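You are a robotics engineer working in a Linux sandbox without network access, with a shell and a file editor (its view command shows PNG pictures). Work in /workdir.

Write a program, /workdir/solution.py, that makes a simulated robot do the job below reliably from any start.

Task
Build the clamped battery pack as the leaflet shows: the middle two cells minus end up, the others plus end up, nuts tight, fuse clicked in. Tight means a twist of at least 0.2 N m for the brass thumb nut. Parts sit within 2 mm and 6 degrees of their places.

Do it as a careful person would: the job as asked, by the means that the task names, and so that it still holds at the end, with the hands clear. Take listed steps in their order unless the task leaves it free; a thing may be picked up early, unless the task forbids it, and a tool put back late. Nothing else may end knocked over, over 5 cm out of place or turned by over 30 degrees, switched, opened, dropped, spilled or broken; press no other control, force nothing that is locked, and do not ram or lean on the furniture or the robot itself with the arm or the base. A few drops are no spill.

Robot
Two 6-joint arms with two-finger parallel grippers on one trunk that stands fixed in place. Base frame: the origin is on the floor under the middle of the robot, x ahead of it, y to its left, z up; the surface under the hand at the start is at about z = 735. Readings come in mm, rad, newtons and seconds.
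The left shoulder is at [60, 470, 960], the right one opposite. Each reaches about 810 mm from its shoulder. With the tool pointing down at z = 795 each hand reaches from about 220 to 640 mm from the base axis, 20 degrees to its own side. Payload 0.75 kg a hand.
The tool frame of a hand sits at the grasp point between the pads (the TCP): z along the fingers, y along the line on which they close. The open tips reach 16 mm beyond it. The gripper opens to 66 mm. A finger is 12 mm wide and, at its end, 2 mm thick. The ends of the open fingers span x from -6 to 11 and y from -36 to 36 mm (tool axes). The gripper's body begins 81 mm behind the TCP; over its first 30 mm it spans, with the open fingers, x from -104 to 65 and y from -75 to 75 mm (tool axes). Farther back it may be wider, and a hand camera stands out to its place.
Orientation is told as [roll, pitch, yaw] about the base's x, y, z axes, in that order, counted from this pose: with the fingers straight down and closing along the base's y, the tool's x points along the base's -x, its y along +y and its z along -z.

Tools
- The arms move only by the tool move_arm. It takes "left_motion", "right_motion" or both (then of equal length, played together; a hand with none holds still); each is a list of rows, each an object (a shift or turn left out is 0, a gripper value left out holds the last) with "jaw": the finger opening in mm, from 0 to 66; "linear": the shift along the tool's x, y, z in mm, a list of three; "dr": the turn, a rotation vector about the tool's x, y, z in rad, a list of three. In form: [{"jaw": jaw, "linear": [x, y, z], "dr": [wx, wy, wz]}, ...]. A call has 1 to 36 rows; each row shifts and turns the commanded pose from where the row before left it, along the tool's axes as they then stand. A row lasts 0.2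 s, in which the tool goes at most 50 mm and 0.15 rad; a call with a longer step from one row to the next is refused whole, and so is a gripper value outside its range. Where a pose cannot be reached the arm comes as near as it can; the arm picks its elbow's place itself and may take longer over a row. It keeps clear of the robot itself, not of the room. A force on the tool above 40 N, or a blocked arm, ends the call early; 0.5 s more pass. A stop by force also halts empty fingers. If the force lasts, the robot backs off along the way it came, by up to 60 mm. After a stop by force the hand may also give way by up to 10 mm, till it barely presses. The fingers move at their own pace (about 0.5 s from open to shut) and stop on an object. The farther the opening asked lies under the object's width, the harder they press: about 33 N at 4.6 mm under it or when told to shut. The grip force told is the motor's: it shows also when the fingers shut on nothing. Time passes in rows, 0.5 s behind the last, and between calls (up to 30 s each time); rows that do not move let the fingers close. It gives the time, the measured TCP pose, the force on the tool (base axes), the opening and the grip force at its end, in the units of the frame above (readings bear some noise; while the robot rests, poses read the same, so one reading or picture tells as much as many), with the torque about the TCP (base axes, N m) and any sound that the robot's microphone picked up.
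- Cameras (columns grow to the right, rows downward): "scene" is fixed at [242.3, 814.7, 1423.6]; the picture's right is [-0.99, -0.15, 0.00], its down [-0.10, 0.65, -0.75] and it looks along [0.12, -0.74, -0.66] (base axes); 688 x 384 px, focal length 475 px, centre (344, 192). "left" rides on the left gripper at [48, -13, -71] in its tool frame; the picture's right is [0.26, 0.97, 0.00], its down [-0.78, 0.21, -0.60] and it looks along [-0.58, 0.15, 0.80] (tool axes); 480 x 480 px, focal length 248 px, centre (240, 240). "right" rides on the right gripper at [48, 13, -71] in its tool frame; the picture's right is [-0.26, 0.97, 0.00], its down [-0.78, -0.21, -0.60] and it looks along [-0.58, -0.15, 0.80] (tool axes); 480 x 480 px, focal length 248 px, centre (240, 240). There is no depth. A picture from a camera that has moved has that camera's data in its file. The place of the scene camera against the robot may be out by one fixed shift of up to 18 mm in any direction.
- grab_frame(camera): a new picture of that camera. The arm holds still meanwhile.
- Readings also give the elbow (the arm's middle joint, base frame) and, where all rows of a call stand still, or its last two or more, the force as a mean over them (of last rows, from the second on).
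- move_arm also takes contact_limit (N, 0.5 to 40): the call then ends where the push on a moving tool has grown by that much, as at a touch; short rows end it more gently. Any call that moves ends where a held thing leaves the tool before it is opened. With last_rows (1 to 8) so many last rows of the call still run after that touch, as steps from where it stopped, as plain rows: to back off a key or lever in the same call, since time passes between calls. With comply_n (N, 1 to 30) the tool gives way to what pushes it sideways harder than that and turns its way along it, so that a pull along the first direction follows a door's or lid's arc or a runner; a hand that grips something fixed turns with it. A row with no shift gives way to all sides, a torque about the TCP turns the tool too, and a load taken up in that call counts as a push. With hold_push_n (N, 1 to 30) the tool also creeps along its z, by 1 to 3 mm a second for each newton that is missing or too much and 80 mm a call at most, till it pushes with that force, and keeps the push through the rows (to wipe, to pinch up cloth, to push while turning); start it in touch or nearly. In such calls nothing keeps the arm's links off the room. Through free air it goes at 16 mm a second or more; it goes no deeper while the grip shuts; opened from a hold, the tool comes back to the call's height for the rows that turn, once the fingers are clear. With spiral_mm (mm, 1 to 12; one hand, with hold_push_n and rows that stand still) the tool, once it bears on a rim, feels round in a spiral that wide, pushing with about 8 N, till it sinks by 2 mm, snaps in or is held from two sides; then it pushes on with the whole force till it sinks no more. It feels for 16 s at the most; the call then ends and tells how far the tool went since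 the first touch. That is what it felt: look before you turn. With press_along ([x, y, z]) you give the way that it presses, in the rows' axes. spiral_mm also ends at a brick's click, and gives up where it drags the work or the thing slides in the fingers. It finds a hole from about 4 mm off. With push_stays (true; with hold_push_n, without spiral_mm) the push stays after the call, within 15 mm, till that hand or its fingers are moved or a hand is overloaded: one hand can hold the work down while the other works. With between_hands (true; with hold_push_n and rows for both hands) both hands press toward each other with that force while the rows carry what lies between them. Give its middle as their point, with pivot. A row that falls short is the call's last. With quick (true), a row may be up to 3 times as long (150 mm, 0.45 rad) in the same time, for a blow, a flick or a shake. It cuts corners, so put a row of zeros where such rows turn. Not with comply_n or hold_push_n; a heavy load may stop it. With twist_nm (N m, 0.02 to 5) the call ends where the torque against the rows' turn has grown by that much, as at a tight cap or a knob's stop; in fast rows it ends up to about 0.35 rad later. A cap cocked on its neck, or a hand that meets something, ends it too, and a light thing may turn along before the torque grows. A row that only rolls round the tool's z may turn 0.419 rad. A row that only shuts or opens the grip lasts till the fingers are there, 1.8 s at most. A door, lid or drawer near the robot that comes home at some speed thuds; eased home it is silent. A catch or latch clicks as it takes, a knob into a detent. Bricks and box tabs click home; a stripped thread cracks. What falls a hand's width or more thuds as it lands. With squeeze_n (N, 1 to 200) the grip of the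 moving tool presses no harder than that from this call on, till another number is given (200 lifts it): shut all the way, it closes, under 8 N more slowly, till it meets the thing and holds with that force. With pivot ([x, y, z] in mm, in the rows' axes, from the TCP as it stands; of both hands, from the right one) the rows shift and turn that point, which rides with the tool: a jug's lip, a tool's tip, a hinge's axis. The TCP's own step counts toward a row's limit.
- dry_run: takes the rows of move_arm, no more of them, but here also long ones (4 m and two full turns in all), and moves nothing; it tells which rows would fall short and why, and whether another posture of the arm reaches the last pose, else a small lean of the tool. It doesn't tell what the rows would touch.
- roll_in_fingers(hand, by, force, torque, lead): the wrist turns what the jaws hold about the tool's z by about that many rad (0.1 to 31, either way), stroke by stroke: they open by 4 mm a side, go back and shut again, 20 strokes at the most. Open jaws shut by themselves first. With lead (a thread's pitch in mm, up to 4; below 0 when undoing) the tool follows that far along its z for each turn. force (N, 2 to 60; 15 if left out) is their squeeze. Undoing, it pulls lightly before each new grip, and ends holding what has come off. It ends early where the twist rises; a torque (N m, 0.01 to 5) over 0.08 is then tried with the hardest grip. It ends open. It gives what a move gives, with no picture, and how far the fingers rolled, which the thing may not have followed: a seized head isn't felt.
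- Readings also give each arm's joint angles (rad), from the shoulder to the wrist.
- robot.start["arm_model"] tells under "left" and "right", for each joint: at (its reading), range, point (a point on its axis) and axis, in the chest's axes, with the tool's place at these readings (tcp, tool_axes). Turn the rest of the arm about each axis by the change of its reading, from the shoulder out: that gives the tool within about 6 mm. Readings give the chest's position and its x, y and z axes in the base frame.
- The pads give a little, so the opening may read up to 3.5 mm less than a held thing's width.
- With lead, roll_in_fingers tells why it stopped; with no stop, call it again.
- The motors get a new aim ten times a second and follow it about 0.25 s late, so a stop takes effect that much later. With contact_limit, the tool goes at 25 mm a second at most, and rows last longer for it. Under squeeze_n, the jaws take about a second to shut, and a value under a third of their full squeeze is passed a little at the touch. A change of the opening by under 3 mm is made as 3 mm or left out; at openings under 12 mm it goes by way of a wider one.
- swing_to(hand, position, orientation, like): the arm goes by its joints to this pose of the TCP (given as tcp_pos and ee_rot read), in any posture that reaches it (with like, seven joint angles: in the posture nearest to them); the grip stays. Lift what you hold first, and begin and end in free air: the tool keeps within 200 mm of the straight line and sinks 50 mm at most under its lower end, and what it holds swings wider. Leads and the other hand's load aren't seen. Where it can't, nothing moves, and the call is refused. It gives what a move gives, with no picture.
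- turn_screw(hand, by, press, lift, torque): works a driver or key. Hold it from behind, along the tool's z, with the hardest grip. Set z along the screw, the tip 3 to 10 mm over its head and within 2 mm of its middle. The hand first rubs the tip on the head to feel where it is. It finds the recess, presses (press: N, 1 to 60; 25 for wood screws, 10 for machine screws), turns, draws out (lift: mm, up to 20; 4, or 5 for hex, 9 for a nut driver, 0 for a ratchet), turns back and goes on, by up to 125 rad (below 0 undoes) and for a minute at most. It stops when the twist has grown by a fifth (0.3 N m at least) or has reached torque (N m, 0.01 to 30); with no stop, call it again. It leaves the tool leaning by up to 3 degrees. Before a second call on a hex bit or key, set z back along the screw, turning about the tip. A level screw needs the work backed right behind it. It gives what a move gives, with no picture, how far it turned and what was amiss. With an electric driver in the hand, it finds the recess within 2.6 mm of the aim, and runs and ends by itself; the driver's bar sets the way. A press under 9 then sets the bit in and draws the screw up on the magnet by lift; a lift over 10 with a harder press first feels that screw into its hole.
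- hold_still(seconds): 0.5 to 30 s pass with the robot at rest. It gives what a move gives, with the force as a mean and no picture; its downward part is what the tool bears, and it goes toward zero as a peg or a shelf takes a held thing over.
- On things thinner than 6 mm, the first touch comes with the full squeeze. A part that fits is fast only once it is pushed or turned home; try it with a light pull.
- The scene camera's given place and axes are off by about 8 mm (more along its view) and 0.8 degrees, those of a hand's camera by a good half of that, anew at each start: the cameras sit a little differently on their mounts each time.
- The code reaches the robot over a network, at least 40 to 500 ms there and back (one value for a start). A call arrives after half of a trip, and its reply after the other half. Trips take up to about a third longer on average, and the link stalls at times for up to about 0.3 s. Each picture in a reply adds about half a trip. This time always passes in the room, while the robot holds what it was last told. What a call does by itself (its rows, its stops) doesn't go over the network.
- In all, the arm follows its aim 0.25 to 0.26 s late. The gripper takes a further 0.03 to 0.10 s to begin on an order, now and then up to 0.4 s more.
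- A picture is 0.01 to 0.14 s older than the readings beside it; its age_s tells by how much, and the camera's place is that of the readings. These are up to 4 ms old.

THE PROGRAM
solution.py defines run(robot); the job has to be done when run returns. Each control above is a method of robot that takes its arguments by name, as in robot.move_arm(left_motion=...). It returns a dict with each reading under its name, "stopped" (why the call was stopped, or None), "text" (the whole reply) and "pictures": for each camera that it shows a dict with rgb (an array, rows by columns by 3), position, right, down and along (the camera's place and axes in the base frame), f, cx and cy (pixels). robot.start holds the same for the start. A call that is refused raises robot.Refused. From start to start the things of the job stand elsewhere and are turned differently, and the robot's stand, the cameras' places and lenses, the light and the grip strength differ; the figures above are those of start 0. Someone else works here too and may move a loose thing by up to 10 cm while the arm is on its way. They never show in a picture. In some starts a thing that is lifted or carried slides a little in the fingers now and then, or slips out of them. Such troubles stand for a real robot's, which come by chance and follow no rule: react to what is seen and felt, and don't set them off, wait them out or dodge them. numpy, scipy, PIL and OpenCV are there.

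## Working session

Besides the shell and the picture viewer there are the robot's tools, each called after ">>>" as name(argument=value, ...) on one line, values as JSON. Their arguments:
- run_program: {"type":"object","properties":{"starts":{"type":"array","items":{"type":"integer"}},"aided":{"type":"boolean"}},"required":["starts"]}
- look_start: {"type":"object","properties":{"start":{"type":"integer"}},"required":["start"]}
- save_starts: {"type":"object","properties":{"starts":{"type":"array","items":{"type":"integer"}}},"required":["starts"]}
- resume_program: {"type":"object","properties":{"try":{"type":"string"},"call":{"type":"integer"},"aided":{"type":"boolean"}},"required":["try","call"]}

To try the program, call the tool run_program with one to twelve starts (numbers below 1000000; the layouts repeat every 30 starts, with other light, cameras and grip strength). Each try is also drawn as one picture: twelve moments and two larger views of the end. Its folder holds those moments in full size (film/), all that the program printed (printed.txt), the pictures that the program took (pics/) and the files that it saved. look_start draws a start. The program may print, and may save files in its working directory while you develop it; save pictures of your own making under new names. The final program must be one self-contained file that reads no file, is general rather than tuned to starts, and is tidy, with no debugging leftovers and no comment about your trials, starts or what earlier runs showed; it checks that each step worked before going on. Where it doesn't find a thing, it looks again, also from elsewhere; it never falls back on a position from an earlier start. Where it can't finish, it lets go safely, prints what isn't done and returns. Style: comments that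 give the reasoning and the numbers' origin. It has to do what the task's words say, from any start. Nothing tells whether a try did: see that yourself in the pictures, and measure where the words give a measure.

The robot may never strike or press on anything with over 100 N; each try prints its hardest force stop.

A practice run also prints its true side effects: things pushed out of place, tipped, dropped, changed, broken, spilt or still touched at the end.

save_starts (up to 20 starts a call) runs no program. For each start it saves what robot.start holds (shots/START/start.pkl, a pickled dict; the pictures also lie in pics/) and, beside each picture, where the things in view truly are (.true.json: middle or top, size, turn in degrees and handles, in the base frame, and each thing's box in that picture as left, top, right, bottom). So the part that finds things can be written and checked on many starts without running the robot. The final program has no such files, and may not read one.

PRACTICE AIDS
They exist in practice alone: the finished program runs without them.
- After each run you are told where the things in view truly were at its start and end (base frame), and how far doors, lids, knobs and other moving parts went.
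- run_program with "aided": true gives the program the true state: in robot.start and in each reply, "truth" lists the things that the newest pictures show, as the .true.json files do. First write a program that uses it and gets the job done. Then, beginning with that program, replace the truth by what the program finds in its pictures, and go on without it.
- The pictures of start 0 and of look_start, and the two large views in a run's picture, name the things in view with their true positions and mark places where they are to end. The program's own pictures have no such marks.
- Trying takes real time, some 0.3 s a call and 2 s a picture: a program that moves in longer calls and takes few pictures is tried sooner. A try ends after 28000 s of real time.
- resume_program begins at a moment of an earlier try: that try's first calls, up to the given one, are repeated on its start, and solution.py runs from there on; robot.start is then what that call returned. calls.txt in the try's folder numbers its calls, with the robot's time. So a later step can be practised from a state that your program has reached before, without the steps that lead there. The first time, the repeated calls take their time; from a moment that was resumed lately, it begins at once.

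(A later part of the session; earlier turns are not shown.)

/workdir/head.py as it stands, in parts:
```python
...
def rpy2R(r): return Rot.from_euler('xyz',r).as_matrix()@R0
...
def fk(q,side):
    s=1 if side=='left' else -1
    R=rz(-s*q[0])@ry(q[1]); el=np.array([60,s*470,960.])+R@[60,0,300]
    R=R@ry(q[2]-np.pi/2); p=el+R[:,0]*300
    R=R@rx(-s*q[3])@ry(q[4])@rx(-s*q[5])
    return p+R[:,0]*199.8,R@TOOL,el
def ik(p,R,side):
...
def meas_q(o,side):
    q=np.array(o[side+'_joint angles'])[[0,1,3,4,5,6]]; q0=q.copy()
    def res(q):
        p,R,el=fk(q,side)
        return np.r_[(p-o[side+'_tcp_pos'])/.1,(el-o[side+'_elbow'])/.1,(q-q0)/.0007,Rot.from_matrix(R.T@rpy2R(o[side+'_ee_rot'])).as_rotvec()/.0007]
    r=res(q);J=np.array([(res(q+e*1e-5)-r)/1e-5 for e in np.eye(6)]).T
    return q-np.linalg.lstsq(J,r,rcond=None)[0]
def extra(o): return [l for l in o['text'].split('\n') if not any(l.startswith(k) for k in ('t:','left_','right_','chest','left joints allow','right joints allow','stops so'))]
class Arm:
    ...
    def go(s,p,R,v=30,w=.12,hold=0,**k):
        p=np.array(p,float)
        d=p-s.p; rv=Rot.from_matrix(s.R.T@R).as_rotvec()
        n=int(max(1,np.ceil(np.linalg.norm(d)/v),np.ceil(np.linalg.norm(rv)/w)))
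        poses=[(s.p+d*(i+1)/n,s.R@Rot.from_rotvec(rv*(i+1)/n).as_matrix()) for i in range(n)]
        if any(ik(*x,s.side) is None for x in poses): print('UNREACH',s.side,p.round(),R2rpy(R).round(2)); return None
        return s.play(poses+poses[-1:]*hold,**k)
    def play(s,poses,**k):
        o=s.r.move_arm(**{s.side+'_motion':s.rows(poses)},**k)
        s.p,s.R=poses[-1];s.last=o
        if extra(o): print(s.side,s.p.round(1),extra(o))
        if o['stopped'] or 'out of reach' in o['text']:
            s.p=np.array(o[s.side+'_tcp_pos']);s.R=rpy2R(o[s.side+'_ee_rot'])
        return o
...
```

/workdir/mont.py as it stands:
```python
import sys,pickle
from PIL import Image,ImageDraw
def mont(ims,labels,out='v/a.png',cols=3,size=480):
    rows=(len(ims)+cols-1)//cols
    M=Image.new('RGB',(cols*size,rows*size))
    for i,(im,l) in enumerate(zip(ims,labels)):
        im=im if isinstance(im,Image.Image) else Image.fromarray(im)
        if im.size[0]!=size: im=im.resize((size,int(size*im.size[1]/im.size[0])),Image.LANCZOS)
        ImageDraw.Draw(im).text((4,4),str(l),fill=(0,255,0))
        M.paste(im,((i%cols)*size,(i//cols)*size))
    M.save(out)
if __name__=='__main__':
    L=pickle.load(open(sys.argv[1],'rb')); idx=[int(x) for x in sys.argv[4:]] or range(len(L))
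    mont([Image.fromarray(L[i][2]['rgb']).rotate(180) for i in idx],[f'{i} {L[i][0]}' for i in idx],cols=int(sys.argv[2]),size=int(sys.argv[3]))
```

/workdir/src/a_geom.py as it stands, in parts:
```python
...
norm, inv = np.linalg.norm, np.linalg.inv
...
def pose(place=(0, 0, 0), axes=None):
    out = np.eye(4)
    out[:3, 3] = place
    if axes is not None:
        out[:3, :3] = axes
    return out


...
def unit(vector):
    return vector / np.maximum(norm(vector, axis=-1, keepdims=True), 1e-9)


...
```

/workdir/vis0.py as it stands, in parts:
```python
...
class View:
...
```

```bash
cd /workdir; cat > fr.py <<'EOF'
from head import *
np.set_printoptions(linewidth=200,suppress=True)
for st in (9,22,27):
  D=pickle.load(open(f'runs/007_start{st}/log.pkl','rb'))
  for side in('left','right'):
    d=[x for x in D if x['side']==side and x['tag']!='jaw']
    C=np.array([ik(*x['cmd'],side) for x in d]); Q=np.array([meas_q(x['o'],side) for x in d]); E=(C-Q)*1000
    far=np.array([x['tag']=='far' for x in d]); dq=np.diff(Q,axis=0,prepend=Q[:1])*1000; dc=np.diff(C,axis=0,prepend=C[:1])*1000
    print(st,side)
    for nm,m in(('far',far),('small',~far)):
      up=[E[m&(dq[:,j]>1.5),j] for j in range(6)]; dn=[E[m&(dq[:,j]<-1.5),j] for j in range(6)]
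      print('  ',nm,'up',' '.join(f'{u.mean():6.1f}±{u.std():3.1f}' for u in up),' dn',' '.join(f'{u.mean():6.1f}±{u.std():3.1f}' for u in dn))
    if st==9 and side=='left':
      for i in range(1,27): print(d[i]['tag'][0],Q[i].round(2),'dc',dc[i].round(0),'dq',dq[i].round(0),'E',E[i].round(1))
EOF
python3 fr.py 2>/dev/null
```

```text
9 left
   far up    5.1±3.7   14.2±5.9    2.7±3.8  -10.1±9.9    9.4±7.7    6.1±7.4  dn    0.4±3.2  -20.1±8.9  -14.3±12.9   -8.1±8.2   -3.0±4.5    7.5±11.7
   small up    8.8±5.2   10.9±0.0   -0.2±3.9  -17.7±18.6    3.0±4.4   11.0±21.9  dn   -0.9±5.4  -11.9±7.7  -15.9±0.0  -11.4±19.6   -4.0±5.2   13.7±20.8
f [ 0.41  0.72  1.06  0.32  1.74 -0.78] dc [224. -94. 154. -45. -25. 119.] dq [221. -44. 123. -42. -20. 117.] E [  3.7 -36.3  11.3  -8.2   0.7   4.9]
f [ 0.23  0.1   2.03  0.57  0.85 -0.35] dc [-174. -601.  961.  237. -899.  445.] dq [-173. -617.  969.  248. -891.  434.] E [  2.4 -20.7   3.7 -18.7  -7.   16.5]
f [ 0.09  0.84  0.83  0.43  1.84 -1.29] dc [ -146.   765. -1219.  -139.  1006.  -961.] dq [ -142.   735. -1199.  -140.   988.  -945.] E [ -0.8   9.3 -17.1 -17.   10.8   0.3]
f [ 0.35  0.64  1.17  0.23  1.52 -0.38] dc [ 261. -235.  364. -192. -330.  917.] dq [ 256. -195.  345. -196. -316.  911.] E [  4.3 -30.6   2.  -12.5  -2.8   6.3]
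f [ 0.35  0.65  1.02  0.43  1.41 -0.94] dc [   3.   54. -171.  198. -109. -560.] dq [   2.    8. -150.  195. -112. -562.] E [  5.2  15.  -18.9 -10.2   0.8   8.1]
f [ 0.43  0.65  1.18  0.22  1.54 -1.85] dc [  79.  -19.  174. -205.  145. -906.] dq [  79.   -2.  159. -206.  135. -903.] E [ 5.4 -2.4 -3.5 -9.2 10.4  5.8]
f [ 0.05  0.    2.16  0.57  0.72 -2.43] dc [-382. -666.  982.  338. -842. -569.] dq [-380. -649.  978.  354. -826. -588.] E [  3.5 -19.4   0.  -25.2  -6.2  24.3]
s [ 0.05 -0.    2.16  0.59  0.69 -2.43] dc [  1.   4.   3.  16. -30.  -2.] dq [ -1.  -0.   2.  12. -23.  -0.] E [  5.7 -14.7   1.9 -20.8 -13.1  22.6]
s [ 0.03 -0.    2.16  0.58  0.69 -2.45] dc [-13.   2.  -4. -23.   1.  -3.] dq [-13.  -1.   1. -10.  -7. -12.] E [  6.  -12.1  -2.9 -34.   -4.8  30.7]
s [ 0.03 -0.    2.16  0.58  0.69 -2.45] dc [-7. -7.  0.  1.  3. -3.] dq [-7.  0. -0.  0. -0. -2.] E [  5.6 -19.1  -2.1 -33.3  -1.3  30. ]
s [ 0.03 -0.01  2.17  0.58  0.69 -2.44] dc [13. -7.  0.  4.  5. 13.] dq [ 7. -5.  2.  3. -0.  4.] E [ 12.4 -20.9  -4.1 -32.    3.5  39. ]
s [ 0.04 -0.01  2.17  0.59  0.69 -2.46] dc [  5.   4.   1.   7.  -2. -14.] dq [  3.  -0.   1.  16.   0. -16.] E [ 14.6 -16.5  -4.8 -40.9   0.8  40.8]
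s [ 0.04 -0.01  2.17  0.59  0.69 -2.46] dc [ 0. -2.  2. -5.  1. -1.] dq [ 2. -0.  2. -6. -0. -1.] E [ 13.  -17.8  -4.5 -39.7   1.8  41. ]
s [ 0.04 -0.01  2.17  0.59  0.7  -2.45] dc [ 3. -1.  2.  8. 10. -1.] dq [ 4. -0.  0.  2. 15. 10.] E [ 11.5 -18.5  -3.1 -33.1  -3.   29.2]
s [ 0.05 -0.01  2.18  0.6   0.69 -2.41] dc [  5.   3.   9.  18. -15.  41.] dq [  7.  -3.   7.   9. -12.  41.] E [  9.3 -12.6  -1.1 -24.5  -6.   29.2]
s [ 0.05 -0.01  2.18  0.61  0.69 -2.41] dc [ 1. -1.  2.  7.  1.  1.] dq [ 1. -0.  2.  8. -0.  2.] E [  9.1 -13.   -1.3 -25.6  -4.5  28.6]
s [ 0.05 -0.01  2.18  0.61  0.68 -2.41] dc [ 6.  4. -1. -2. -7.  0.] dq [ 3. -0.  1.  2. -5. -0.] E [ 11.6  -9.1  -2.9 -29.1  -6.8  29.1]
s [ 0.05 -0.01  2.17  0.61  0.67 -2.42] dc [-12.  22. -21.  -3. -15. -14.] dq [ -8.   2.  -8.  -3. -10. -13.] E [  7.5  10.9 -15.9 -29.2 -11.8  27.7]
s [ 0.04 -0.01  2.17  0.59  0.69 -2.42] dc [  5.  -6.   2. -23.  32.  20.] dq [ -1.   1.  -1. -12.  19.   8.] E [ 12.9   4.1 -13.  -40.6   1.   39.8]
s [ 0.05 -0.01  2.17  0.58  0.72 -2.4 ] dc [ 7.  2.  4.  1. 22.  1.] dq [  7.  -0.   0. -12.  28.  12.] E [ 12.4   6.4  -8.7 -26.7  -4.6  28.4]
s [ 0.05 -0.01  2.17  0.59  0.72 -2.41] dc [-1.  2.  2. -1.  0. -4.] dq [ 0.  0.  0.  5. -0. -6.] E [ 11.4   8.   -7.2 -32.8  -4.1  29.5]
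s [ 0.05 -0.01  2.17  0.6   0.7  -2.4 ] dc [ -2. -19.   2.  14. -28.   7.] dq [ -0.   0.   1.  11. -21.   4.] E [  9.8 -11.5  -5.9 -30.  -10.8  32.8]
s [ 0.05 -0.01  2.17  0.6   0.7  -2.41] dc [ 1.  0.  3. -3.  2. -1.] dq [-1. -0.  0.  2. -5. -4.] E [ 10.9 -11.4  -3.6 -35.6  -3.6  35.6]
f [ 0.34  0.52  1.26  0.29  1.61 -1.37] dc [ 289.  551. -920. -291.  927. 1016.] dq [ 293.  527. -911. -314.  918. 1039.] E [  6.8  12.3 -12.4 -11.9   5.5  12.6]
f [ 0.64  0.27  1.87 -0.38  0.85 -1.03] dc [ 297. -288.  628. -666. -776.  333.] dq [ 298. -256.  609. -662. -768.  337.] E [  5.5 -20.4   6.8 -15.7  -2.9   8.1]
f [ 0.61  0.41  1.54  0.06  0.8  -0.94] dc [ -42.  180. -341.  444.  -41.   94.] dq [ -36.  147. -324.  433.  -42.   94.] E [-0.6 13.3 -9.4 -5.3 -2.1  8.5]
9 right
   far up    0.1±0.8   -2.9±7.3    8.8±6.8   13.9±3.4   -5.0±7.5    3.1±4.8  dn   -4.2±1.9  -31.2±11.8    4.5±13.8   10.5±3.4   -5.9±3.5   -9.3±4.1
   small up    1.2±1.6   -8.8±11.7   17.7±8.1   14.1±3.7   -5.7±6.5    1.5±3.4  dn   -4.2±1.2  -28.4±4.3   12.4±11.1    8.7±5.1  -11.8±5.2   -5.5±2.8
22 left
   far up    0.6±1.5    8.7±6.7    7.1±3.5   -5.2±4.8   -2.3±6.6    3.8±3.6  dn   -0.9±1.7  -20.2±5.6   -0.0±11.3   -1.5±6.7   -5.0±2.8   -1.8±3.4
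   small up    1.1±1.4    7.9±6.3    7.6±3.2   -2.0±3.8   -1.9±3.8    3.3±2.9  dn   -3.2±1.3  -29.0±0.0    5.3±3.9   -5.1±3.5   -3.8±3.1   -0.1±1.5
22 right
   far up    2.5±1.6   -1.6±5.2   13.1±6.6    3.9±4.6   -7.8±4.3    1.6±6.3  dn   -1.9±1.8  -28.3±12.2    6.8±8.9    4.6±5.4  -11.0±5.5   -7.0±2.5
   small up    4.1±1.9    2.6±0.0    9.0±6.1   11.7±3.9   -4.6±3.7   -0.4±4.8  dn   -2.2±2.7  -30.4±2.7    nan±nan    4.9±5.4   -9.3±3.4   -4.8±3.4
27 left
   far up    2.2±0.9    8.1±3.9    4.0±3.2   -0.5±5.7    0.7±4.7    2.6±3.1  dn   -2.2±1.4  -25.0±10.6   -3.9±7.9   -4.2±6.4   -4.0±3.7    0.4±5.7
   small up    2.9±1.4   10.7±0.5    5.0±4.3    4.5±5.2    1.4±5.2   -0.5±3.8  dn   -2.1±0.1  -31.6±1.2   -2.9±2.9    0.6±7.3   -4.9±4.3   -4.6±4.9
27 right
   far up    0.1±1.5   10.3±3.8    8.0±3.3    5.2±3.1    1.0±2.8    0.2±4.9  dn   -3.4±1.6  -22.9±5.4   -7.4±6.0    1.9±4.4   -5.5±4.4   -7.7±2.4
   small up    0.7±1.1    8.1±1.1    3.9±4.1    5.9±3.7   -0.2±4.1   -1.9±4.2  dn   -4.9±0.7    nan±nan   -4.1±2.4   -0.3±2.8   -5.1±4.4   -6.6±2.5
```

```bash
cd /workdir; cat > fr.py <<'EOF'
from head import *
from scipy.optimize import least_squares
np.set_printoptions(linewidth=200,suppress=True)
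for st in (9,22,27):
  D=pickle.load(open(f'runs/007_start{st}/log.pkl','rb'))
  S=pickle.load(open(f'shots/{st}/start.pkl','rb'))
  for side in('left','right'):
    d=[x for x in D if x['side']==side and x['tag']!='jaw']
    p0=np.array(S[side+'_tcp_pos'])
    Q=np.array([meas_q(x['o'],side) for x in d])
    def Cq(v):
        R=Rot.from_rotvec(v[3:]).as_matrix()
        return np.array([(lambda q: q if q is not None else Q[i])(ik(R@(x['cmd'][0]-p0)+p0+v[:3]*100,R@x['cmd'][1],side)) for i,x in enumerate(d)])
    r=least_squares(lambda v:((Cq(v)-Q)/[2,20,8,3,4,3]).ravel()*1000,np.zeros(6),loss='soft_l1')
    C=Cq(r.x); E=(C-Q)*1000
    far=np.array([x['tag']=='far' for x in d]); dq=np.diff(Q,axis=0,prepend=Q[:1])*1000; dc=np.diff(C,axis=0,prepend=C[:1])*1000
    print(st,side,(r.x*[100,100,100,1,1,1]).round(3),S[side+'_ee_rot'])
    for nm,m in(('far',far),('small',~far)):
      up=[E[m&(dq[:,j]>1.5),j] for j in range(6)]; dn=[E[m&(dq[:,j]<-1.5),j] for j in range(6)]
      print('  ',nm,'up',' '.join(f'{u.mean():6.1f}±{u.std():3.1f}' for u in up),' dn',' '.join(f'{u.mean():6.1f}±{u.std():3.1f}' for u in dn))
    if st==27 and side=='left':
      for i in range(1,30): print(d[i]['tag'][0],Q[i].round(2),'dc',dc[i].round(0),'dq',dq[i].round(0),'E',E[i].round(1))
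EOF
python3 fr.py 2>/dev/null
```

```text
9 left [-0.733  0.972  9.084 -0.019 -0.012  0.001] [0.013, 0.009, -0.002]
   far up    1.9±2.1   -6.4±4.9    8.7±4.2    3.5±2.9    3.5±4.9    1.4±3.5  dn   -3.7±1.4  -37.9±9.7   -4.4±8.8   -0.9±3.0   -6.9±4.5   -2.7±4.3
   small up    2.9±1.4   -0.3±0.0    4.7±3.7    1.3±4.9    1.8±2.8    1.8±5.2  dn   -2.5±1.8  -28.7±7.0  -10.6±0.0   -2.1±3.9   -3.5±2.8    2.6±3.9
9 right [ 0.056  1.152  3.409 -0.005 -0.011  0.001] [-0.003, 0.011, 0.0]
   far up    2.8±0.9    1.2±6.4    2.4±6.1    1.0±3.2    0.4±6.5    7.1±4.3  dn   -1.5±1.9  -29.9±11.2   -7.3±11.3   -2.3±2.2   -2.2±4.2   -5.4±3.4
   small up    4.0±1.7   -4.2±6.8   -2.8±6.0    2.6±3.2    1.2±3.0    4.7±3.6  dn   -1.5±1.2  -23.5±1.6   -3.4±5.7   -2.5±4.3   -3.3±4.6   -1.0±2.1
22 left [-0.357 -0.668  5.18  -0.009 -0.004 -0.001] [0.012, 0.009, -0.002]
   far up    1.5±1.2    3.0±6.2    3.6±3.7    0.1±3.4    1.3±6.1    2.1±3.0  dn   -0.6±1.6  -27.6±5.4   -7.0±10.0    0.1±4.7   -3.4±2.8   -4.3±3.7
   small up    2.0±1.2    1.0±6.3    1.9±3.2    1.8±3.1    0.6±3.6    1.4±2.8  dn   -2.5±1.1  -36.2±0.0   -0.7±3.4   -2.3±3.0   -1.7±3.0   -2.2±1.1
22 right [ 0.365  0.152  4.217  0.003 -0.008 -0.002] [-0.007, 0.009, 0.002]
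   far up    1.7±1.6   -1.6±3.7    3.2±6.0    0.1±2.4    1.2±3.7    6.0±4.3  dn   -2.5±1.6  -31.9±11.2   -9.1±5.4   -2.6±4.1   -5.0±5.1   -1.9±2.2
   small up    3.3±2.0   -1.1±0.0    0.1±5.4    3.9±3.2    1.6±3.7    3.3±4.6  dn   -3.1±2.7  -33.1±3.0    nan±nan   -1.9±4.6   -2.8±3.4   -1.4±3.7
27 left [ 0.081  0.179  5.203 -0.009 -0.008  0.001] [0.007, 0.009, 0.0]
   far up    2.1±0.5   -2.2±3.3    2.7±3.1    1.9±3.6    1.8±4.4    3.7±2.4  dn   -3.4±1.1  -35.9±10.6   -6.4±6.6   -4.0±3.4   -3.4±3.4   -0.5±4.6
   small up    2.0±0.8    0.1±0.8    3.7±4.7    4.0±3.6    2.3±5.2    0.2±2.3  dn   -2.6±1.0  -42.0±1.1   -4.6±2.9   -0.4±3.6   -4.0±4.3   -3.0±4.6
f [1.03 1.   0.43 0.15 1.68 2.53] dc [ 723.  244. -555. -135.  289.  811.] dq [ 724.  254. -577. -139.  293.  822.] E [ 1.9 -9.   9.1  0.2 -6.   0.3]
f [ 1.12  0.76  0.96 -0.29  1.49  0.61] dc [   93.  -268.   525.  -436.  -177. -1921.] dq [   93.  -235.   537.  -434.  -183. -1919.] E [  1.5 -42.6  -2.9  -2.1  -0.4  -1. ]
f [0.68 0.43 1.54 0.45 1.01 0.36] dc [-451. -332.  582.  738. -495. -247.] dq [-445. -335.  574.  733. -487. -243.] E [ -4.3 -39.7   5.1   2.4  -8.3  -5.1]
f [ 0.59  0.29  1.82 -0.38  0.84 -1.1 ] dc [  -85.  -133.   272.  -840.  -161. -1462.] dq [  -86.  -140.   276.  -832.  -167. -1464.] E [ -3.7 -32.4   0.8  -5.6  -2.4  -3.6]
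f [ 0.47  0.29  1.71 -0.19  0.9  -1.67] dc [-120.   22. -112.  202.   69. -568.] dq [-120.   -3. -102.  199.   64. -569.] E [-3.7 -7.5 -9.6 -2.4  1.8 -3. ]
f [0.86 0.55 1.39 0.58 1.13 0.8 ] dc [ 393.  267. -319.  774.  225. 2475.] dq [ 387.  260. -320.  768.  226. 2466.] E [ 2.5 -0.2 -9.3  3.8  0.9  6.2]
f [ 0.51  0.64  1.14  0.44  1.46 -1.11] dc [ -362.    95.  -248.  -146.   333. -1914.] dq [ -355.    97.  -253.  -142.   335. -1906.] E [-4.6 -2.  -4.2 -0.7 -1.1 -1. ]
s [ 0.52  0.64  1.14  0.41  1.44 -1.11] dc [ 22.  -2.  -4. -36. -24.   7.] dq [ 15.  -0.   0. -33. -25.   3.] E [ 1.6 -3.7 -8.3 -3.8  0.6  3.1]
s [ 0.52  0.64  1.13  0.4   1.42 -1.13] dc [  4.  -8.  -6.  -4. -23. -35.] dq [  4.   1. -13.  -7. -15. -25.] E [  1.7 -11.9  -1.5  -1.   -7.8  -7.4]
s [ 0.53  0.64  1.13  0.4   1.43 -1.13] dc [ 5. -1.  9. -1.  5.  7.] dq [ 4.  0. -0. -1.  2. -3.] E [  2.9 -12.9   8.   -0.7  -5.4   2.8]
s [ 0.53  0.64  1.13  0.43  1.42 -1.13] dc [ 5. -2.  0. 40. -4.  5.] dq [ 6. -0.  4. 32. -3.  8.] E [  1.9 -14.6   4.3   7.9  -6.9   0.3]
s [ 0.54  0.64  1.14  0.46  1.41 -1.15] dc [  5.   0.  13.  26. -18. -29.] dq [  4.   1.   8.  29. -12. -23.] E [  3.3 -15.1   9.2   4.7 -12.2  -5.2]
s [ 0.54  0.64  1.14  0.47  1.4  -1.14] dc [-3.  7.  4.  1. -9. 21.] dq [  0.   0.   5.   4. -13.  12.] E [ 0.1 -7.8  8.1  1.9 -8.7  3.5]
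s [ 0.54  0.65  1.15  0.48  1.4  -1.13] dc [-7.  9.  2. 25. 11. -2.] dq [-0.  2.  2. 19.  1.  5.] E [-6.2 -0.8  8.7  8.   1.4 -3.4]
s [ 0.53  0.65  1.15  0.49  1.4  -1.13] dc [ -3.  -5.  -5.   2. -12.   8.] dq [-6.  1.  0.  5. -2.  5.] E [-3.6 -6.6  2.8  5.4 -8.5  0.3]
s [ 0.53  0.65  1.15  0.49  1.39 -1.12] dc [ 4.  2.  3. -4.  3.  7.] dq [-0.  0.  2.  1. -4.  5.] E [ 0.1 -4.6  4.1  0.3 -0.9  2.2]
s [ 0.53  0.65  1.15  0.5   1.39 -1.12] dc [-3.  0.  3. 10. -5. -0.] dq [ 0.  0.  6. 10. -3.  0.] E [-3.  -4.5  1.9  0.8 -2.7  1.5]
s [ 0.54  0.65  1.15  0.52  1.43 -1.12] dc [ 10. -13.  -2.  25.  49.  -1.] dq [ 4.  0. -0. 23. 41. -1.] E [  2.9 -18.   -0.1   3.7   5.3   1.3]
s [ 0.54  0.65  1.15  0.51  1.44 -1.13] dc [  0.  -5. -10. -15.   2.  -9.] dq [  2.  -1.  -4. -10.   8.  -3.] E [  0.6 -22.6  -6.   -0.9  -0.6  -4.7]
s [ 0.54  0.65  1.15  0.51  1.43 -1.13] dc [ 1. -1.  0. -8. -4.  4.] dq [-0.  0. -2. -3. -6. -0.] E [  2.2 -23.5  -4.2  -5.5   1.4  -0.5]
s [ 0.54  0.65  1.15  0.51  1.43 -1.13] dc [ 0. -5.  2.  4. -0.  1.] dq [ 1. -0.  0. -0. -1. -0.] E [  1.3 -27.9  -2.   -1.3   2.5   0.9]
s [ 0.54  0.65  1.15  0.51  1.43 -1.13] dc [ 3.  3.  0. -1. -9.  8.] dq [ 1. -0.  0. -1.  1.  0.] E [  3.8 -25.1  -1.9  -1.4  -7.1   8.9]
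s [ 0.54  0.65  1.15  0.51  1.43 -1.11] dc [ 1.  2.  0. -3.  2.  6.] dq [ 2.  0. -1. -2.  0. 12.] E [  2.8 -23.4  -0.5  -2.8  -5.7   2.2]
f [ 1.29  0.75  0.9  -0.11  1.51  0.85] dc [ 747.  124. -254. -613.   88. 1965.] dq [ 747.  101. -245. -613.   79. 1966.] E [  2.4  -0.2 -10.   -2.8   3.2   1.4]
f [ 0.9   0.8   0.78 -0.39  1.68  1.37] dc [-392.   51. -112. -286.  168.  525.] dq [-388.   56. -124. -280.  171.  519.] E [-1.6 -5.5  2.5 -9.6 -0.5  7.3]
f [ 0.87  0.78  0.99 -0.46  1.68  0.08] dc [  -36.   -65.   220.   -66.    -7. -1303.] dq [  -34.   -24.   215.   -70.    -3. -1296.] E [ -3.4 -47.    7.6  -5.4  -5.3  -0.3]
f [ 0.76  0.23  1.86 -0.44  0.71  2.  ] dc [-110. -541.  857.   16. -964. 1923.] dq [-109. -555.  864.   13. -968. 1922.] E [ -4.2 -32.9   0.5  -1.6  -0.5   1.2]
f [0.71 0.68 1.09 0.23 0.95 0.59] dc [  -48.   487.  -771.   689.   233. -1413.] dq [  -47.   457.  -768.   678.   238. -1404.] E [-4.5 -3.5 -3.3  9.5 -5.1 -7.1]
f [ 0.56  0.5   1.46  0.35  1.07 -1.92] dc [ -148.  -224.   377.   103.   133. -2500.] dq [ -150.  -187.   370.   112.   125. -2509.] E [ -2.9 -40.9   3.5  -0.2   2.8   1.4]
27 right [-1.051  0.132  1.847  0.001 -0.003 -0.001] [-0.01, 0.011, 0.002]
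   far up    2.5±1.6    5.2±4.5    7.8±2.2    1.8±2.5    0.9±3.0    5.1±4.0  dn   -1.7±1.4  -27.0±4.8   -5.8±6.5   -1.4±4.2   -4.7±3.9   -3.9±2.8
   small up    2.7±1.2    4.3±1.2    3.8±4.2    2.7±3.7    1.6±4.5    1.9±4.0  dn   -3.1±0.7    nan±nan   -4.5±2.5   -3.5±2.9   -3.3±4.4   -3.0±2.5
```

```bash
cd /workdir; cat head.py > solution.py; cat >> solution.py <<'EOF'
def run(robot):
    np.set_printoptions(linewidth=200,suppress=True)
    s='right'; a=Arm(robot,s)
    robot.swing_to(hand='left',position=[330,400,1050],orientation=[0,0,0])
    p=np.array([400.,-100,900]);R=rpy2R([0,0,0.3])
    o=robot.swing_to(hand=s,position=list(p),orientation=[0,0,.3]); a.p,a.R=p,R
    print(extra(o),o['t'])
    q0=ik(p,R,s)
    def rep(o,tag): 
        q=meas_q(o,s); print(tag,'c',((ik(a.p,a.R,s)-q0)*1e3).round(1),'q',((q-q0)*1e3).round(1),'perr',(o[s+'_tcp_pos']-a.p).round(1),'F',o[s+'_ft_force'],extra(o))
    rep(o,'swing')
    for i in range(4): rep(a.play([(p,R)]),'zero')
    rep(robot.hold_still(seconds=3),'hold')
    q=q0.copy()
    for i in range(26):
        q=q+np.array([1,4,2,2,2,2])*1e-3*(1 if i<13 else -1)
        rep(a.play([fk(q,s)[:2]]),'ramp')
    for i in range(12):
        rep(a.play([(a.p+[0,0,-3],a.R)]),'down')
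    for i in range(5):
        rep(a.go(a.p+[0,0,-6],a.R,v=1.5),'slow')
    rep(a.go(a.p+[0,0,30],a.R),'up')
    rep(a.go(a.p+[0,0,-10],a.R,contact_limit=15),'cl15')
    rep(a.go(a.p+[0,0,-10],a.R,contact_limit=5),'cl5')
    rep(a.play([(a.p,a.R)]),'zero')
    rep(a.go(a.p+[0,0,30],a.R),'up')
    rep(a.go(a.p+[0,0,-10],a.R,contact_limit=2),'cl2')
    rep(a.play([(a.p,a.R)]),'zero')
    rep(a.play([(a.p,a.R)]*5,hold_push_n=5),'push')
    rep(a.play([(a.p,a.R)]),'zero')
    o=robot.swing_to(hand=s,position=list(p),orientation=[0,0,.3]); a.p,a.R=p,R
    rep(o,'swing')
    o=robot.swing_to(hand=s,position=list(p+[0,0,-5]),orientation=[0,0,.3]); a.p,a.R=p+[0,0,-5],R
    rep(o,'swing'); print(o['t'])
    import os; print(os.getcwd(), os.path.exists('/workdir/head.py'))
EOF
```

```text
(no output)
```

>>> run_program(starts=[20])

```text
start 20: the program ran to its end; ended at 65 s after 61 calls; force stops 0; side effects: none; picture: runs/008_start20/film.png
truly, at the start (base frame, mm): pack base middle [381.0, 89.0, 786.0], turned 153.0 degrees; narrow copper plate middle [374.0, 371.0, 749.0], turned -104.0 degrees; wide copper plate middle [362.0, 323.0, 749.0], turned -104.0 degrees; wide copper plate middle [346.0, 256.0, 749.0], turned -104.0 degrees; narrow copper plate middle [333.0, 204.0, 749.0], turned -104.0 degrees; lower cell frame middle [476.0, 285.0, 741.0], turned -82.0 degrees; pack cell middle [335.0, -57.0, 771.0], turned -74.0 degrees; pack cell middle [387.0, -86.0, 771.0], turned -74.0 degrees; pack cell middle [358.0, -137.0, 771.0], turned -74.0 degrees; pack cell middle [376.0, -45.0, 771.0], turned -74.0 degrees; pack cell middle [347.0, -97.0, 771.0], turned -74.0 degrees; pack cell middle [399.0, -126.0, 771.0], turned -74.0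 degrees; spacer sleeve middle [543.0, 4.0, 758.0], turned 124.0 degrees; spacer sleeve middle [500.0, -101.0, 758.0], turned -101.0 degrees; upper cell frame middle [606.0, 278.0, 740.0], turned -84.0 degrees; terminal plate middle [580.0, 105.0, 744.0], turned -89.0 degrees
truly, at the end (base frame, mm): pack base middle [381.0, 89.0, 786.0], turned 153.0 degrees; narrow copper plate middle [374.0, 371.0, 749.0], turned -104.0 degrees; wide copper plate middle [362.0, 323.0, 749.0], turned -104.0 degrees; wide copper plate middle [346.0, 256.0, 749.0], turned -104.0 degrees; narrow copper plate middle [333.0, 204.0, 749.0], turned -104.0 degrees; lower cell frame middle [476.0, 285.0, 741.0], turned -82.0 degrees; pack cell middle [335.0, -57.0, 771.0], turned -74.0 degrees; pack cell middle [387.0, -86.0, 771.0], turned -74.0 degrees; pack cell middle [358.0, -137.0, 771.0], turned -74.0 degrees; pack cell middle [376.0, -45.0, 771.0], turned -74.0 degrees; pack cell middle [347.0, -97.0, 771.0], turned -74.0 degrees; pack cell middle [399.0, -126.0, 771.0], turned -74.0 degrees; spacer sleeve middle [543.0, 4.0, 758.0], turned 124.0 degrees; spacer sleeve middle [500.0, -101.0, 758.0], turned -101.0 degrees; upper cell frame middle [606.0, 278.0, 740.0], turned -84.0 degrees; terminal plate middle [580.0, 105.0, 744.0], turned -89.0 degrees
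  0. ] q [   0.2   56.5   55.2   -0.2 -100.9    2.3] perr [-0.6 -0.7 -2.2] F [2.8, 2.3, 2.9] []
slow c [   0.    57.2   67.9    0.  -125.1    0. ] q [   0.2   62.2   64.3   -0.3 -115.8    2.3] perr [-0.8 -1.  -1.7] F [1.3, 3.0, 4.3] []
slow c [   0.    65.6   74.3    0.  -139.9    0. ] q [  -0.2   75.1   65.5    0.3 -128.3    1.5] perr [-0.4 -0.6 -2.3] F [1.6, 1.3, 3.0] []
slow c [   0.    74.3   80.2    0.  -154.5    0. ] q [   0.5   82.    73.2   -0.  -144.4    1.9] perr [-0.7 -0.5 -1.8] F [1.8, 1.9, 3.4] []
slow c [   0.    83.2   85.7    0.  -169.     0. ] q [   0.1   91.5   78.8    0.1 -159.5    1.7] perr [-0.5 -0.5 -2.3] F [1.7, 1.6, 2.1] []
up c [  0.   41.1  53.8   0.  -94.9  -0. ] q [  -0.3   91.    69.1    0.  -100.5    1.6] perr [ -6.2  -7.1 -29. ] F [-1.9, -1.1, -4.9] []
cl15 c [   0.    54.4   65.7    0.  -120.1    0. ] q [  -1.5   88.    68.9    0.2 -113.3    2.7] perr [ -3.8  -5.  -17.8] F [3.7, 4.7, -1.3] []
cl5 c [   0.    68.5   76.3    0.  -144.8   -0. ] q [  -1.8   87.7   71.1   -0.4 -134.9    1.3] perr [-1.1 -2.6 -8.3] F [3.5, 4.0, 1.4] []
zero c [   0.    68.5   76.3    0.  -144.8   -0. ] q [  -1.9   87.9   71.4    0.  -134.6    1.2] perr [-1.2 -2.7 -8.5] F [3.4, 5.3, 0.9] []
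up c [  0.   28.6  40.6   0.  -69.2   0. ] q [ -2.3  78.5  52.2   0.4 -71.4   1.6] perr [ -4.8  -6.8 -27.9] F [0.0, -1.3, -4.6] []
right [ 400. -100.  864.] ["stopped in row 1 (right hand): the force on the tool changed by as much as was asked; the commanded pose now lies on the row's line, as far along as the tool got"]
cl2 c [ -2.1  77.3  51.2  -0.2 -77.5   2.4] q [ -2.2  78.4  49.9   0.1 -76.6   1.8] perr [0. 0. 0.] F [-1.1, -2.0, -1.6] ["stopped in row 1 (right hand): the force on the tool changed by as much as was asked; the commanded pose now lies on the row's line, as far along as the tool got"]
zero c [ -2.1  77.3  51.2  -0.2 -77.5   2.4] q [ -2.3  78.3  49.9   0.  -76.3   1.7] perr [ 0.  -0.1  0.1] F [-1.2, -0.9, -0.4] []
push c [ -2.1  77.3  51.2  -0.2 -77.5   2.4] q [  -2.    81.9   62.2    0.1 -105.6    2. ] perr [ 1.   1.2 -5.6] F [1.6, 2.7, 3.5] []
zero c [ -2.1  77.3  51.2  -0.2 -77.5   2.4] q [  -1.3   83.1   61.9   -1.3 -105.1    2.6] perr [ 0.9  1.  -6. ] F [1.2, 1.6, 2.5] []
swing c [0. 0. 0. 0. 0. 0.] q [-2.  44.6 16.7 -0.5 -9.1  2. ] perr [ -3.4  -5.5 -27.1] F [-1.4, -2.3, -3.6] []
swing c [  0.    5.1   8.5   0.  -13.6   0. ] q [-1.9 44.2 14.5 -0.3 -9.6  2. ] perr [ -3.   -4.9 -21.2] F [4.2, 4.1, -1.2] []
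64.8
/workdir/runs/008_start20 True
```

```bash
cd /workdir; head -46 runs/008_start20/printed.txt | cut -c1-170
```

```text
[] 2.8
swing c [0. 0. 0. 0. 0. 0.] q [ 1.   6.3 10.9 -0.  10.3  4.1] perr [-4.2 -3.8 -6.2] F [-7.6, -8.0, -0.5] []
zero c [0. 0. 0. 0. 0. 0.] q [ 1.1  7.6  8.7  0.2 10.1  3.6] perr [-3.8 -3.2 -6.4] F [-6.8, -7.8, -0.2] []
zero c [0. 0. 0. 0. 0. 0.] q [1.  7.5 8.5 0.4 8.6 3.5] perr [-3.6 -3.  -6.3] F [-7.0, -6.7, -0.2] []
zero c [0. 0. 0. 0. 0. 0.] q [ 1.8  8.5  6.8 -0.6  9.2  4.1] perr [-3.4 -2.8 -6.2] F [-6.8, -5.5, 0.9] []
zero c [0. 0. 0. 0. 0. 0.] q [ 1.8  9.8  4.9 -0.9  9.7  4.2] perr [-3.3 -2.7 -6.1] F [-5.3, -5.1, 0.8] []
hold c [0. 0. 0. 0. 0. 0.] q [ 1.1 10.5  3.7  0.4  8.2  3.2] perr [-2.9 -2.2 -6.1] F [-3.1, -2.8, 0.7] []
ramp c [1. 4. 2. 2. 2. 2.] q [ 1.  10.8  4.1  2.   2.9  3.4] perr [-0.9 -1.  -3.9] F [-3.4, -1.5, 1.2] []
ramp c [2. 8. 4. 4. 4. 4.] q [ 1.3 15.6  4.8  2.   2.4  3.5] perr [ 0.3 -1.  -4. ] F [-0.7, -1.9, 1.3] []
ramp c [ 3. 12.  6.  6.  6.  6.] q [ 1.6 16.1  6.9  1.9  2.2  3.7] perr [ 1.3 -1.  -2.4] F [-0.4, -0.5, 0.9] []
ramp c [ 4. 16.  8.  8.  8.  8.] q [ 2.7 24.5  7.4  3.4  6.8  3.9] perr [ 1.  -1.3 -4.1] F [-2.2, -2.3, 1.7] []
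ramp c [ 5. 20. 10. 10. 10. 10.] q [ 2.7 24.4 12.8 10.3  8.2  6.9] perr [ 0.3 -1.3 -3. ] F [3.3, 2.6, 2.9] []
ramp c [ 6. 24. 12. 12. 12. 12.] q [ 3.3 28.5 12.4 10.3  9.   7.2] perr [ 1.2 -1.2 -2.3] F [1.5, 0.8, 2.7] []
ramp c [ 7. 28. 14. 14. 14. 14.] q [ 4.  35.1 15.3 12.  13.4  6.7] perr [ 0.8 -1.8 -4. ] F [-2.4, -3.0, 2.1] []
ramp c [ 8. 32. 16. 16. 16. 16.] q [ 6.4 38.1 14.9 12.5 14.3 17.8] perr [ 1.1 -1.  -2.6] F [0.2, -0.8, 2.8] []
ramp c [ 9. 36. 18. 18. 18. 18.] q [ 7.9 43.2 16.5 13.6 19.  18.2] perr [ 0.7 -1.3 -3.1] F [-1.7, -0.8, 1.4] []
ramp c [10. 40. 20. 20. 20. 20.] q [ 8.  43.7 25.8 18.5 16.8 17.9] perr [-0.  -2.  -3.5] F [0.5, 0.6, 2.2] []
ramp c [11. 44. 22. 22. 22. 22.] q [ 7.9 48.6 26.6 20.5 17.2 17.4] perr [ 0.8 -1.9 -3.6] F [-0.9, -1.0, 1.6] []
ramp c [12. 48. 24. 24. 24. 24.] q [10.  52.3 27.7 20.6 16.7 18.8] perr [ 1.3 -1.3 -3.3] F [1.1, 0.8, 2.6] []
ramp c [13. 52. 26. 26. 26. 26.] q [11.7 54.7 32.2 24.  17.6 28.1] perr [ 0.3 -1.  -3.1] F [0.8, 0.1, 1.6] []
ramp c [12. 48. 24. 24. 24. 24.] q [11.4 55.1 32.9 24.3 21.2 24.3] perr [-1.7 -2.3 -5.9] F [-5.6, -6.7, 1.9] []
ramp c [11. 44. 22. 22. 22. 22.] q [12.  56.4 29.9 23.2 24.  24.7] perr [-3.1 -2.7 -8. ] F [-6.8, -8.7, -0.5] []
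ramp c [10. 40. 20. 20. 20. 20.] q [ 9.1 56.7 29.1 24.2 24.1 24.2] perr [ -3.7  -3.6 -10.5] F [-6.0, -7.0, -0.6] []
ramp c [ 9. 36. 18. 18. 18. 18.] q [ 9.4 56.7 28.6 20.6 22.7 18.3] perr [ -4.6  -4.  -12.8] F [-4.9, -4.5, -1.4] []
ramp c [ 8. 32. 16. 16. 16. 16.] q [ 9.1 56.4 26.7 14.7 17.3 17.6] perr [ -4.   -4.  -14.7] F [0.2, -0.1, 0.3] []
ramp c [ 7. 28. 14. 14. 14. 14.] q [ 7.2 56.7 25.7 16.6 12.1 15.5] perr [ -4.1  -3.8 -17.3] F [1.8, 2.3, -0.7] []
ramp c [ 6. 24. 12. 12. 12. 12.] q [ 4.8 57.5 19.1 14.2 14.6 14.2] perr [ -3.7  -4.3 -18.2] F [-3.3, -3.5, -3.2] []
ramp c [ 5. 20. 10. 10. 10. 10.] q [ 4.8 57.1 18.5  9.1 14.8 12. ] perr [ -4.4  -5.2 -20.3] F [0.0, -1.0, -2.2] []
ramp c [ 4. 16.  8.  8.  8.  8.] q [ 5.  55.4 16.9  8.3 13.6 12.2] perr [ -5.1  -4.8 -21.9] F [-3.5, -2.4, -3.4] []
ramp c [ 3. 12.  6.  6.  6.  6.] q [ 4.9 55.2 15.   5.2 13.6  6.7] perr [ -5.7  -5.1 -23.9] F [-1.5, -1.8, -2.8] []
ramp c [2. 8. 4. 4. 4. 4.] q [ 2.3 53.7 13.5  7.3  8.4  3.7] perr [ -5.5  -4.8 -25.3] F [3.0, 4.0, -3.0] []
ramp c [1. 4. 2. 2. 2. 2.] q [ 3.4 52.7 11.9  1.2  8.3  4.2] perr [ -5.9  -5.2 -27. ] F [-1.5, -0.6, -4.4] []
ramp c [ 0.  0. -0.  0.  0.  0.] q [ 0.7 50.2  5.9  1.9  7.5  1.9] perr [ -5.2  -4.7 -26.6] F [-1.6, -0.3, -4.3] []
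down c [ 0.   3.   5.2  0.  -8.2  0. ] q [ 0.3 48.9  6.4  1.4  3.2  1.8] perr [ -4.4  -4.3 -23.3] F [2.7, 3.8, -2.0] []
down c [  0.    6.1  10.2   0.  -16.3   0. ] q [ 0.3 48.5  6.1  0.1 -7.6  2.1] perr [ -2.7  -2.7 -20.1] F [6.3, 7.1, 0.1] []
down c [  0.    9.3  15.1   0.  -24.3   0. ] q [  0.1  48.5   9.8   0.1 -15.5   2. ] perr [ -2.3  -2.5 -18.1] F [7.9, 8.2, 0.9] []
down c [  0.   12.5  19.9   0.  -32.4   0. ] q [ -0.3  47.4  13.8   0.6 -23.8   1.8] perr [ -1.8  -1.9 -15.9] F [6.6, 7.2, 0.6] []
down c [  0.   15.8  24.5   0.  -40.3   0. ] q [ -0.3  47.3  19.2   0.4 -32.    1.8] perr [ -1.8  -2.  -14.4] F [7.4, 7.7, 1.2] []
down c [  0.   19.2  29.    0.  -48.3   0. ] q [ -0.2  47.1  23.3   0.7 -38.5   1.9] perr [ -1.8  -1.8 -12.4] F [5.5, 6.4, 1.6] []
down c [  0.   22.7  33.5   0.  -56.1  -0. ] q [ -0.5  46.8  27.1   0.3 -45.5   1.8] perr [ -1.5  -1.8 -10.3] F [5.2, 4.4, 2.1] []
down c [  0.   26.2  37.8   0.  -64.    0. ] q [ -0.3  46.9  32.9   0.6 -54.6   1.9] perr [-1.6 -1.7 -9.1] F [3.1, 4.2, 1.5] []
down c [  0.   29.8  41.9   0.  -71.8   0. ] q [ -0.2  47.   38.1   0.3 -64.9   2.5] perr [-1.3 -1.3 -7.6] F [4.3, 3.7, 1.7] []
down c [  0.   33.5  46.    0.  -79.5   0. ] q [ -0.3  46.6  41.1   0.5 -70.5   1.9] perr [-1.1 -1.2 -5.2] F [3.2, 3.4, 1.9] []
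down c [  0.   37.3  49.9   0.  -87.2   0. ] q [  0.   47.2  41.6   0.5 -75.9   2.1] perr [-0.6 -0.3 -2.8] F [2.5, 1.0, 2.5] []
down c [  0.   41.1  53.8   0.  -94.9  -0. ] q [ -0.3  47.1  49.9   0.6 -86.4   1.9] perr [-0.8 -0.8 -2. ] F [1.5, 2.9, 2.8] []
slow c [   0.    49.    61.1    0.  -110.1    0. ] q [   0.2   56.5   55.2   -0.2 -100.9    2.3] perr [-0.6 -0.7 -2.2] F [2.8, 2.3, 2.9] []
```

```bash
cd /workdir
cat > tri.py <<'EOF'
import pickle
from vis0 import *
from head import rpy2R
np.set_printoptions(suppress=True,linewidth=200)
L=pickle.load(open('runs/006_start0/log.pkl','rb'))
p=L[52][2];o=L[52][3]; v=View(p); M=inv(pose(o['right_tcp_pos'],rpy2R(o['right_ee_rot'])))@v.told; print(M.round(3))
def tri(obs,sg=-1):
    A=[];b=[]
    for j,(u,w) in obs.items():
        d=unit(M[:3,:3]@np.array([(u-240)/248.2,(w-240)/248.2,1])); Pn=np.eye(3)-np.outer(d,d)
        A.append(Pn); b.append(Pn@(M[:3,3]-[0,sg*j/2,0]))
    x=np.linalg.lstsq(np.vstack(A),np.concatenate(b),rcond=None)[0]; return x.round(1),(np.vstack(A)@x-np.concatenate(b)).std().round(2)
print('tip',tri({66:(143,208),30:(185,197),18:(200,193),0:(222,187)}))
print('kink',tri({66:(154,228),30:(195,217)}))
print('apex',tri({66:(130,251),30:(178,240),18:(195,235)}))
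print('hbot',tri({66:(71,465),30:(143,459),18:(168,457)}))
print('hknee',tri({30:(101,335),18:(127,331),0:(179,324)}))
print('oknee',tri({30:(93,283),18:(110,279),0:(167,268)}))
print('tipB',tri({66:(314,163),30:(264,176),18:(248,180)},1))
print('kinkB',tri({66:(316,190),30:(270,202)},1))
print('hbotB',tri({66:(466,432),30:(359,438)},1))
print('bulgeB',tri({30:(329,228),18:(277,238),0:(195,256)},1))
print('bulge2B',tri({18:(448,194),0:(352,215)},1))
print('rootB',tri({30:(390,363),18:(322,371),0:(215,383)},1))
D=pickle.load(open('runs/007_start9/log.pkl','rb'))
from mont import mont
d=[x for x in D if x['tag']=='jaw']
mont([(255*(x['pic']['rgb']/255.)**.5).astype('u1') for x in (d[0],d[2],d[3],d[5],d[7],d[8])],['']*6)
EOF
python3 tri.py
```

```text
[[ -0.256  -0.775  -0.578  47.915]
 [  0.967  -0.207  -0.151  13.379]
 [ -0.003  -0.597   0.802 -71.02 ]
 [  0.      0.      0.      1.   ]]
tip (array([10.9, -3.1, 15.8]), np.float64(0.1))
kink (array([ 2.4, -1.9, 13.5]), np.float64(0.15))
apex (array([ 5.4, -4.1, -4.3]), np.float64(0.13))
hbot (array([-14.7, -10. , -56.1]), np.float64(0.03))
hknee (array([ 15.9,  -5.8, -46. ]), np.float64(0.2))
oknee (array([ 23.5,  -5.9, -40.5]), np.float64(0.49))
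tipB (array([11.6, -2. , 15.3]), np.float64(0.04))
kinkB (array([ 0.2, -1.9, 16.5]), np.float64(0.13))
hbotB (array([-13.7,   5.2, -56.1]), np.float64(0.11))
bulgeB (array([ 31.5,   3.9, -49.4]), np.float64(0.13))
bulge2B (array([ 32.3,  21.2, -49.1]), np.float64(0.01))
rootB (array([ 25.5,   5.3, -60.8]), np.float64(0.15))
```

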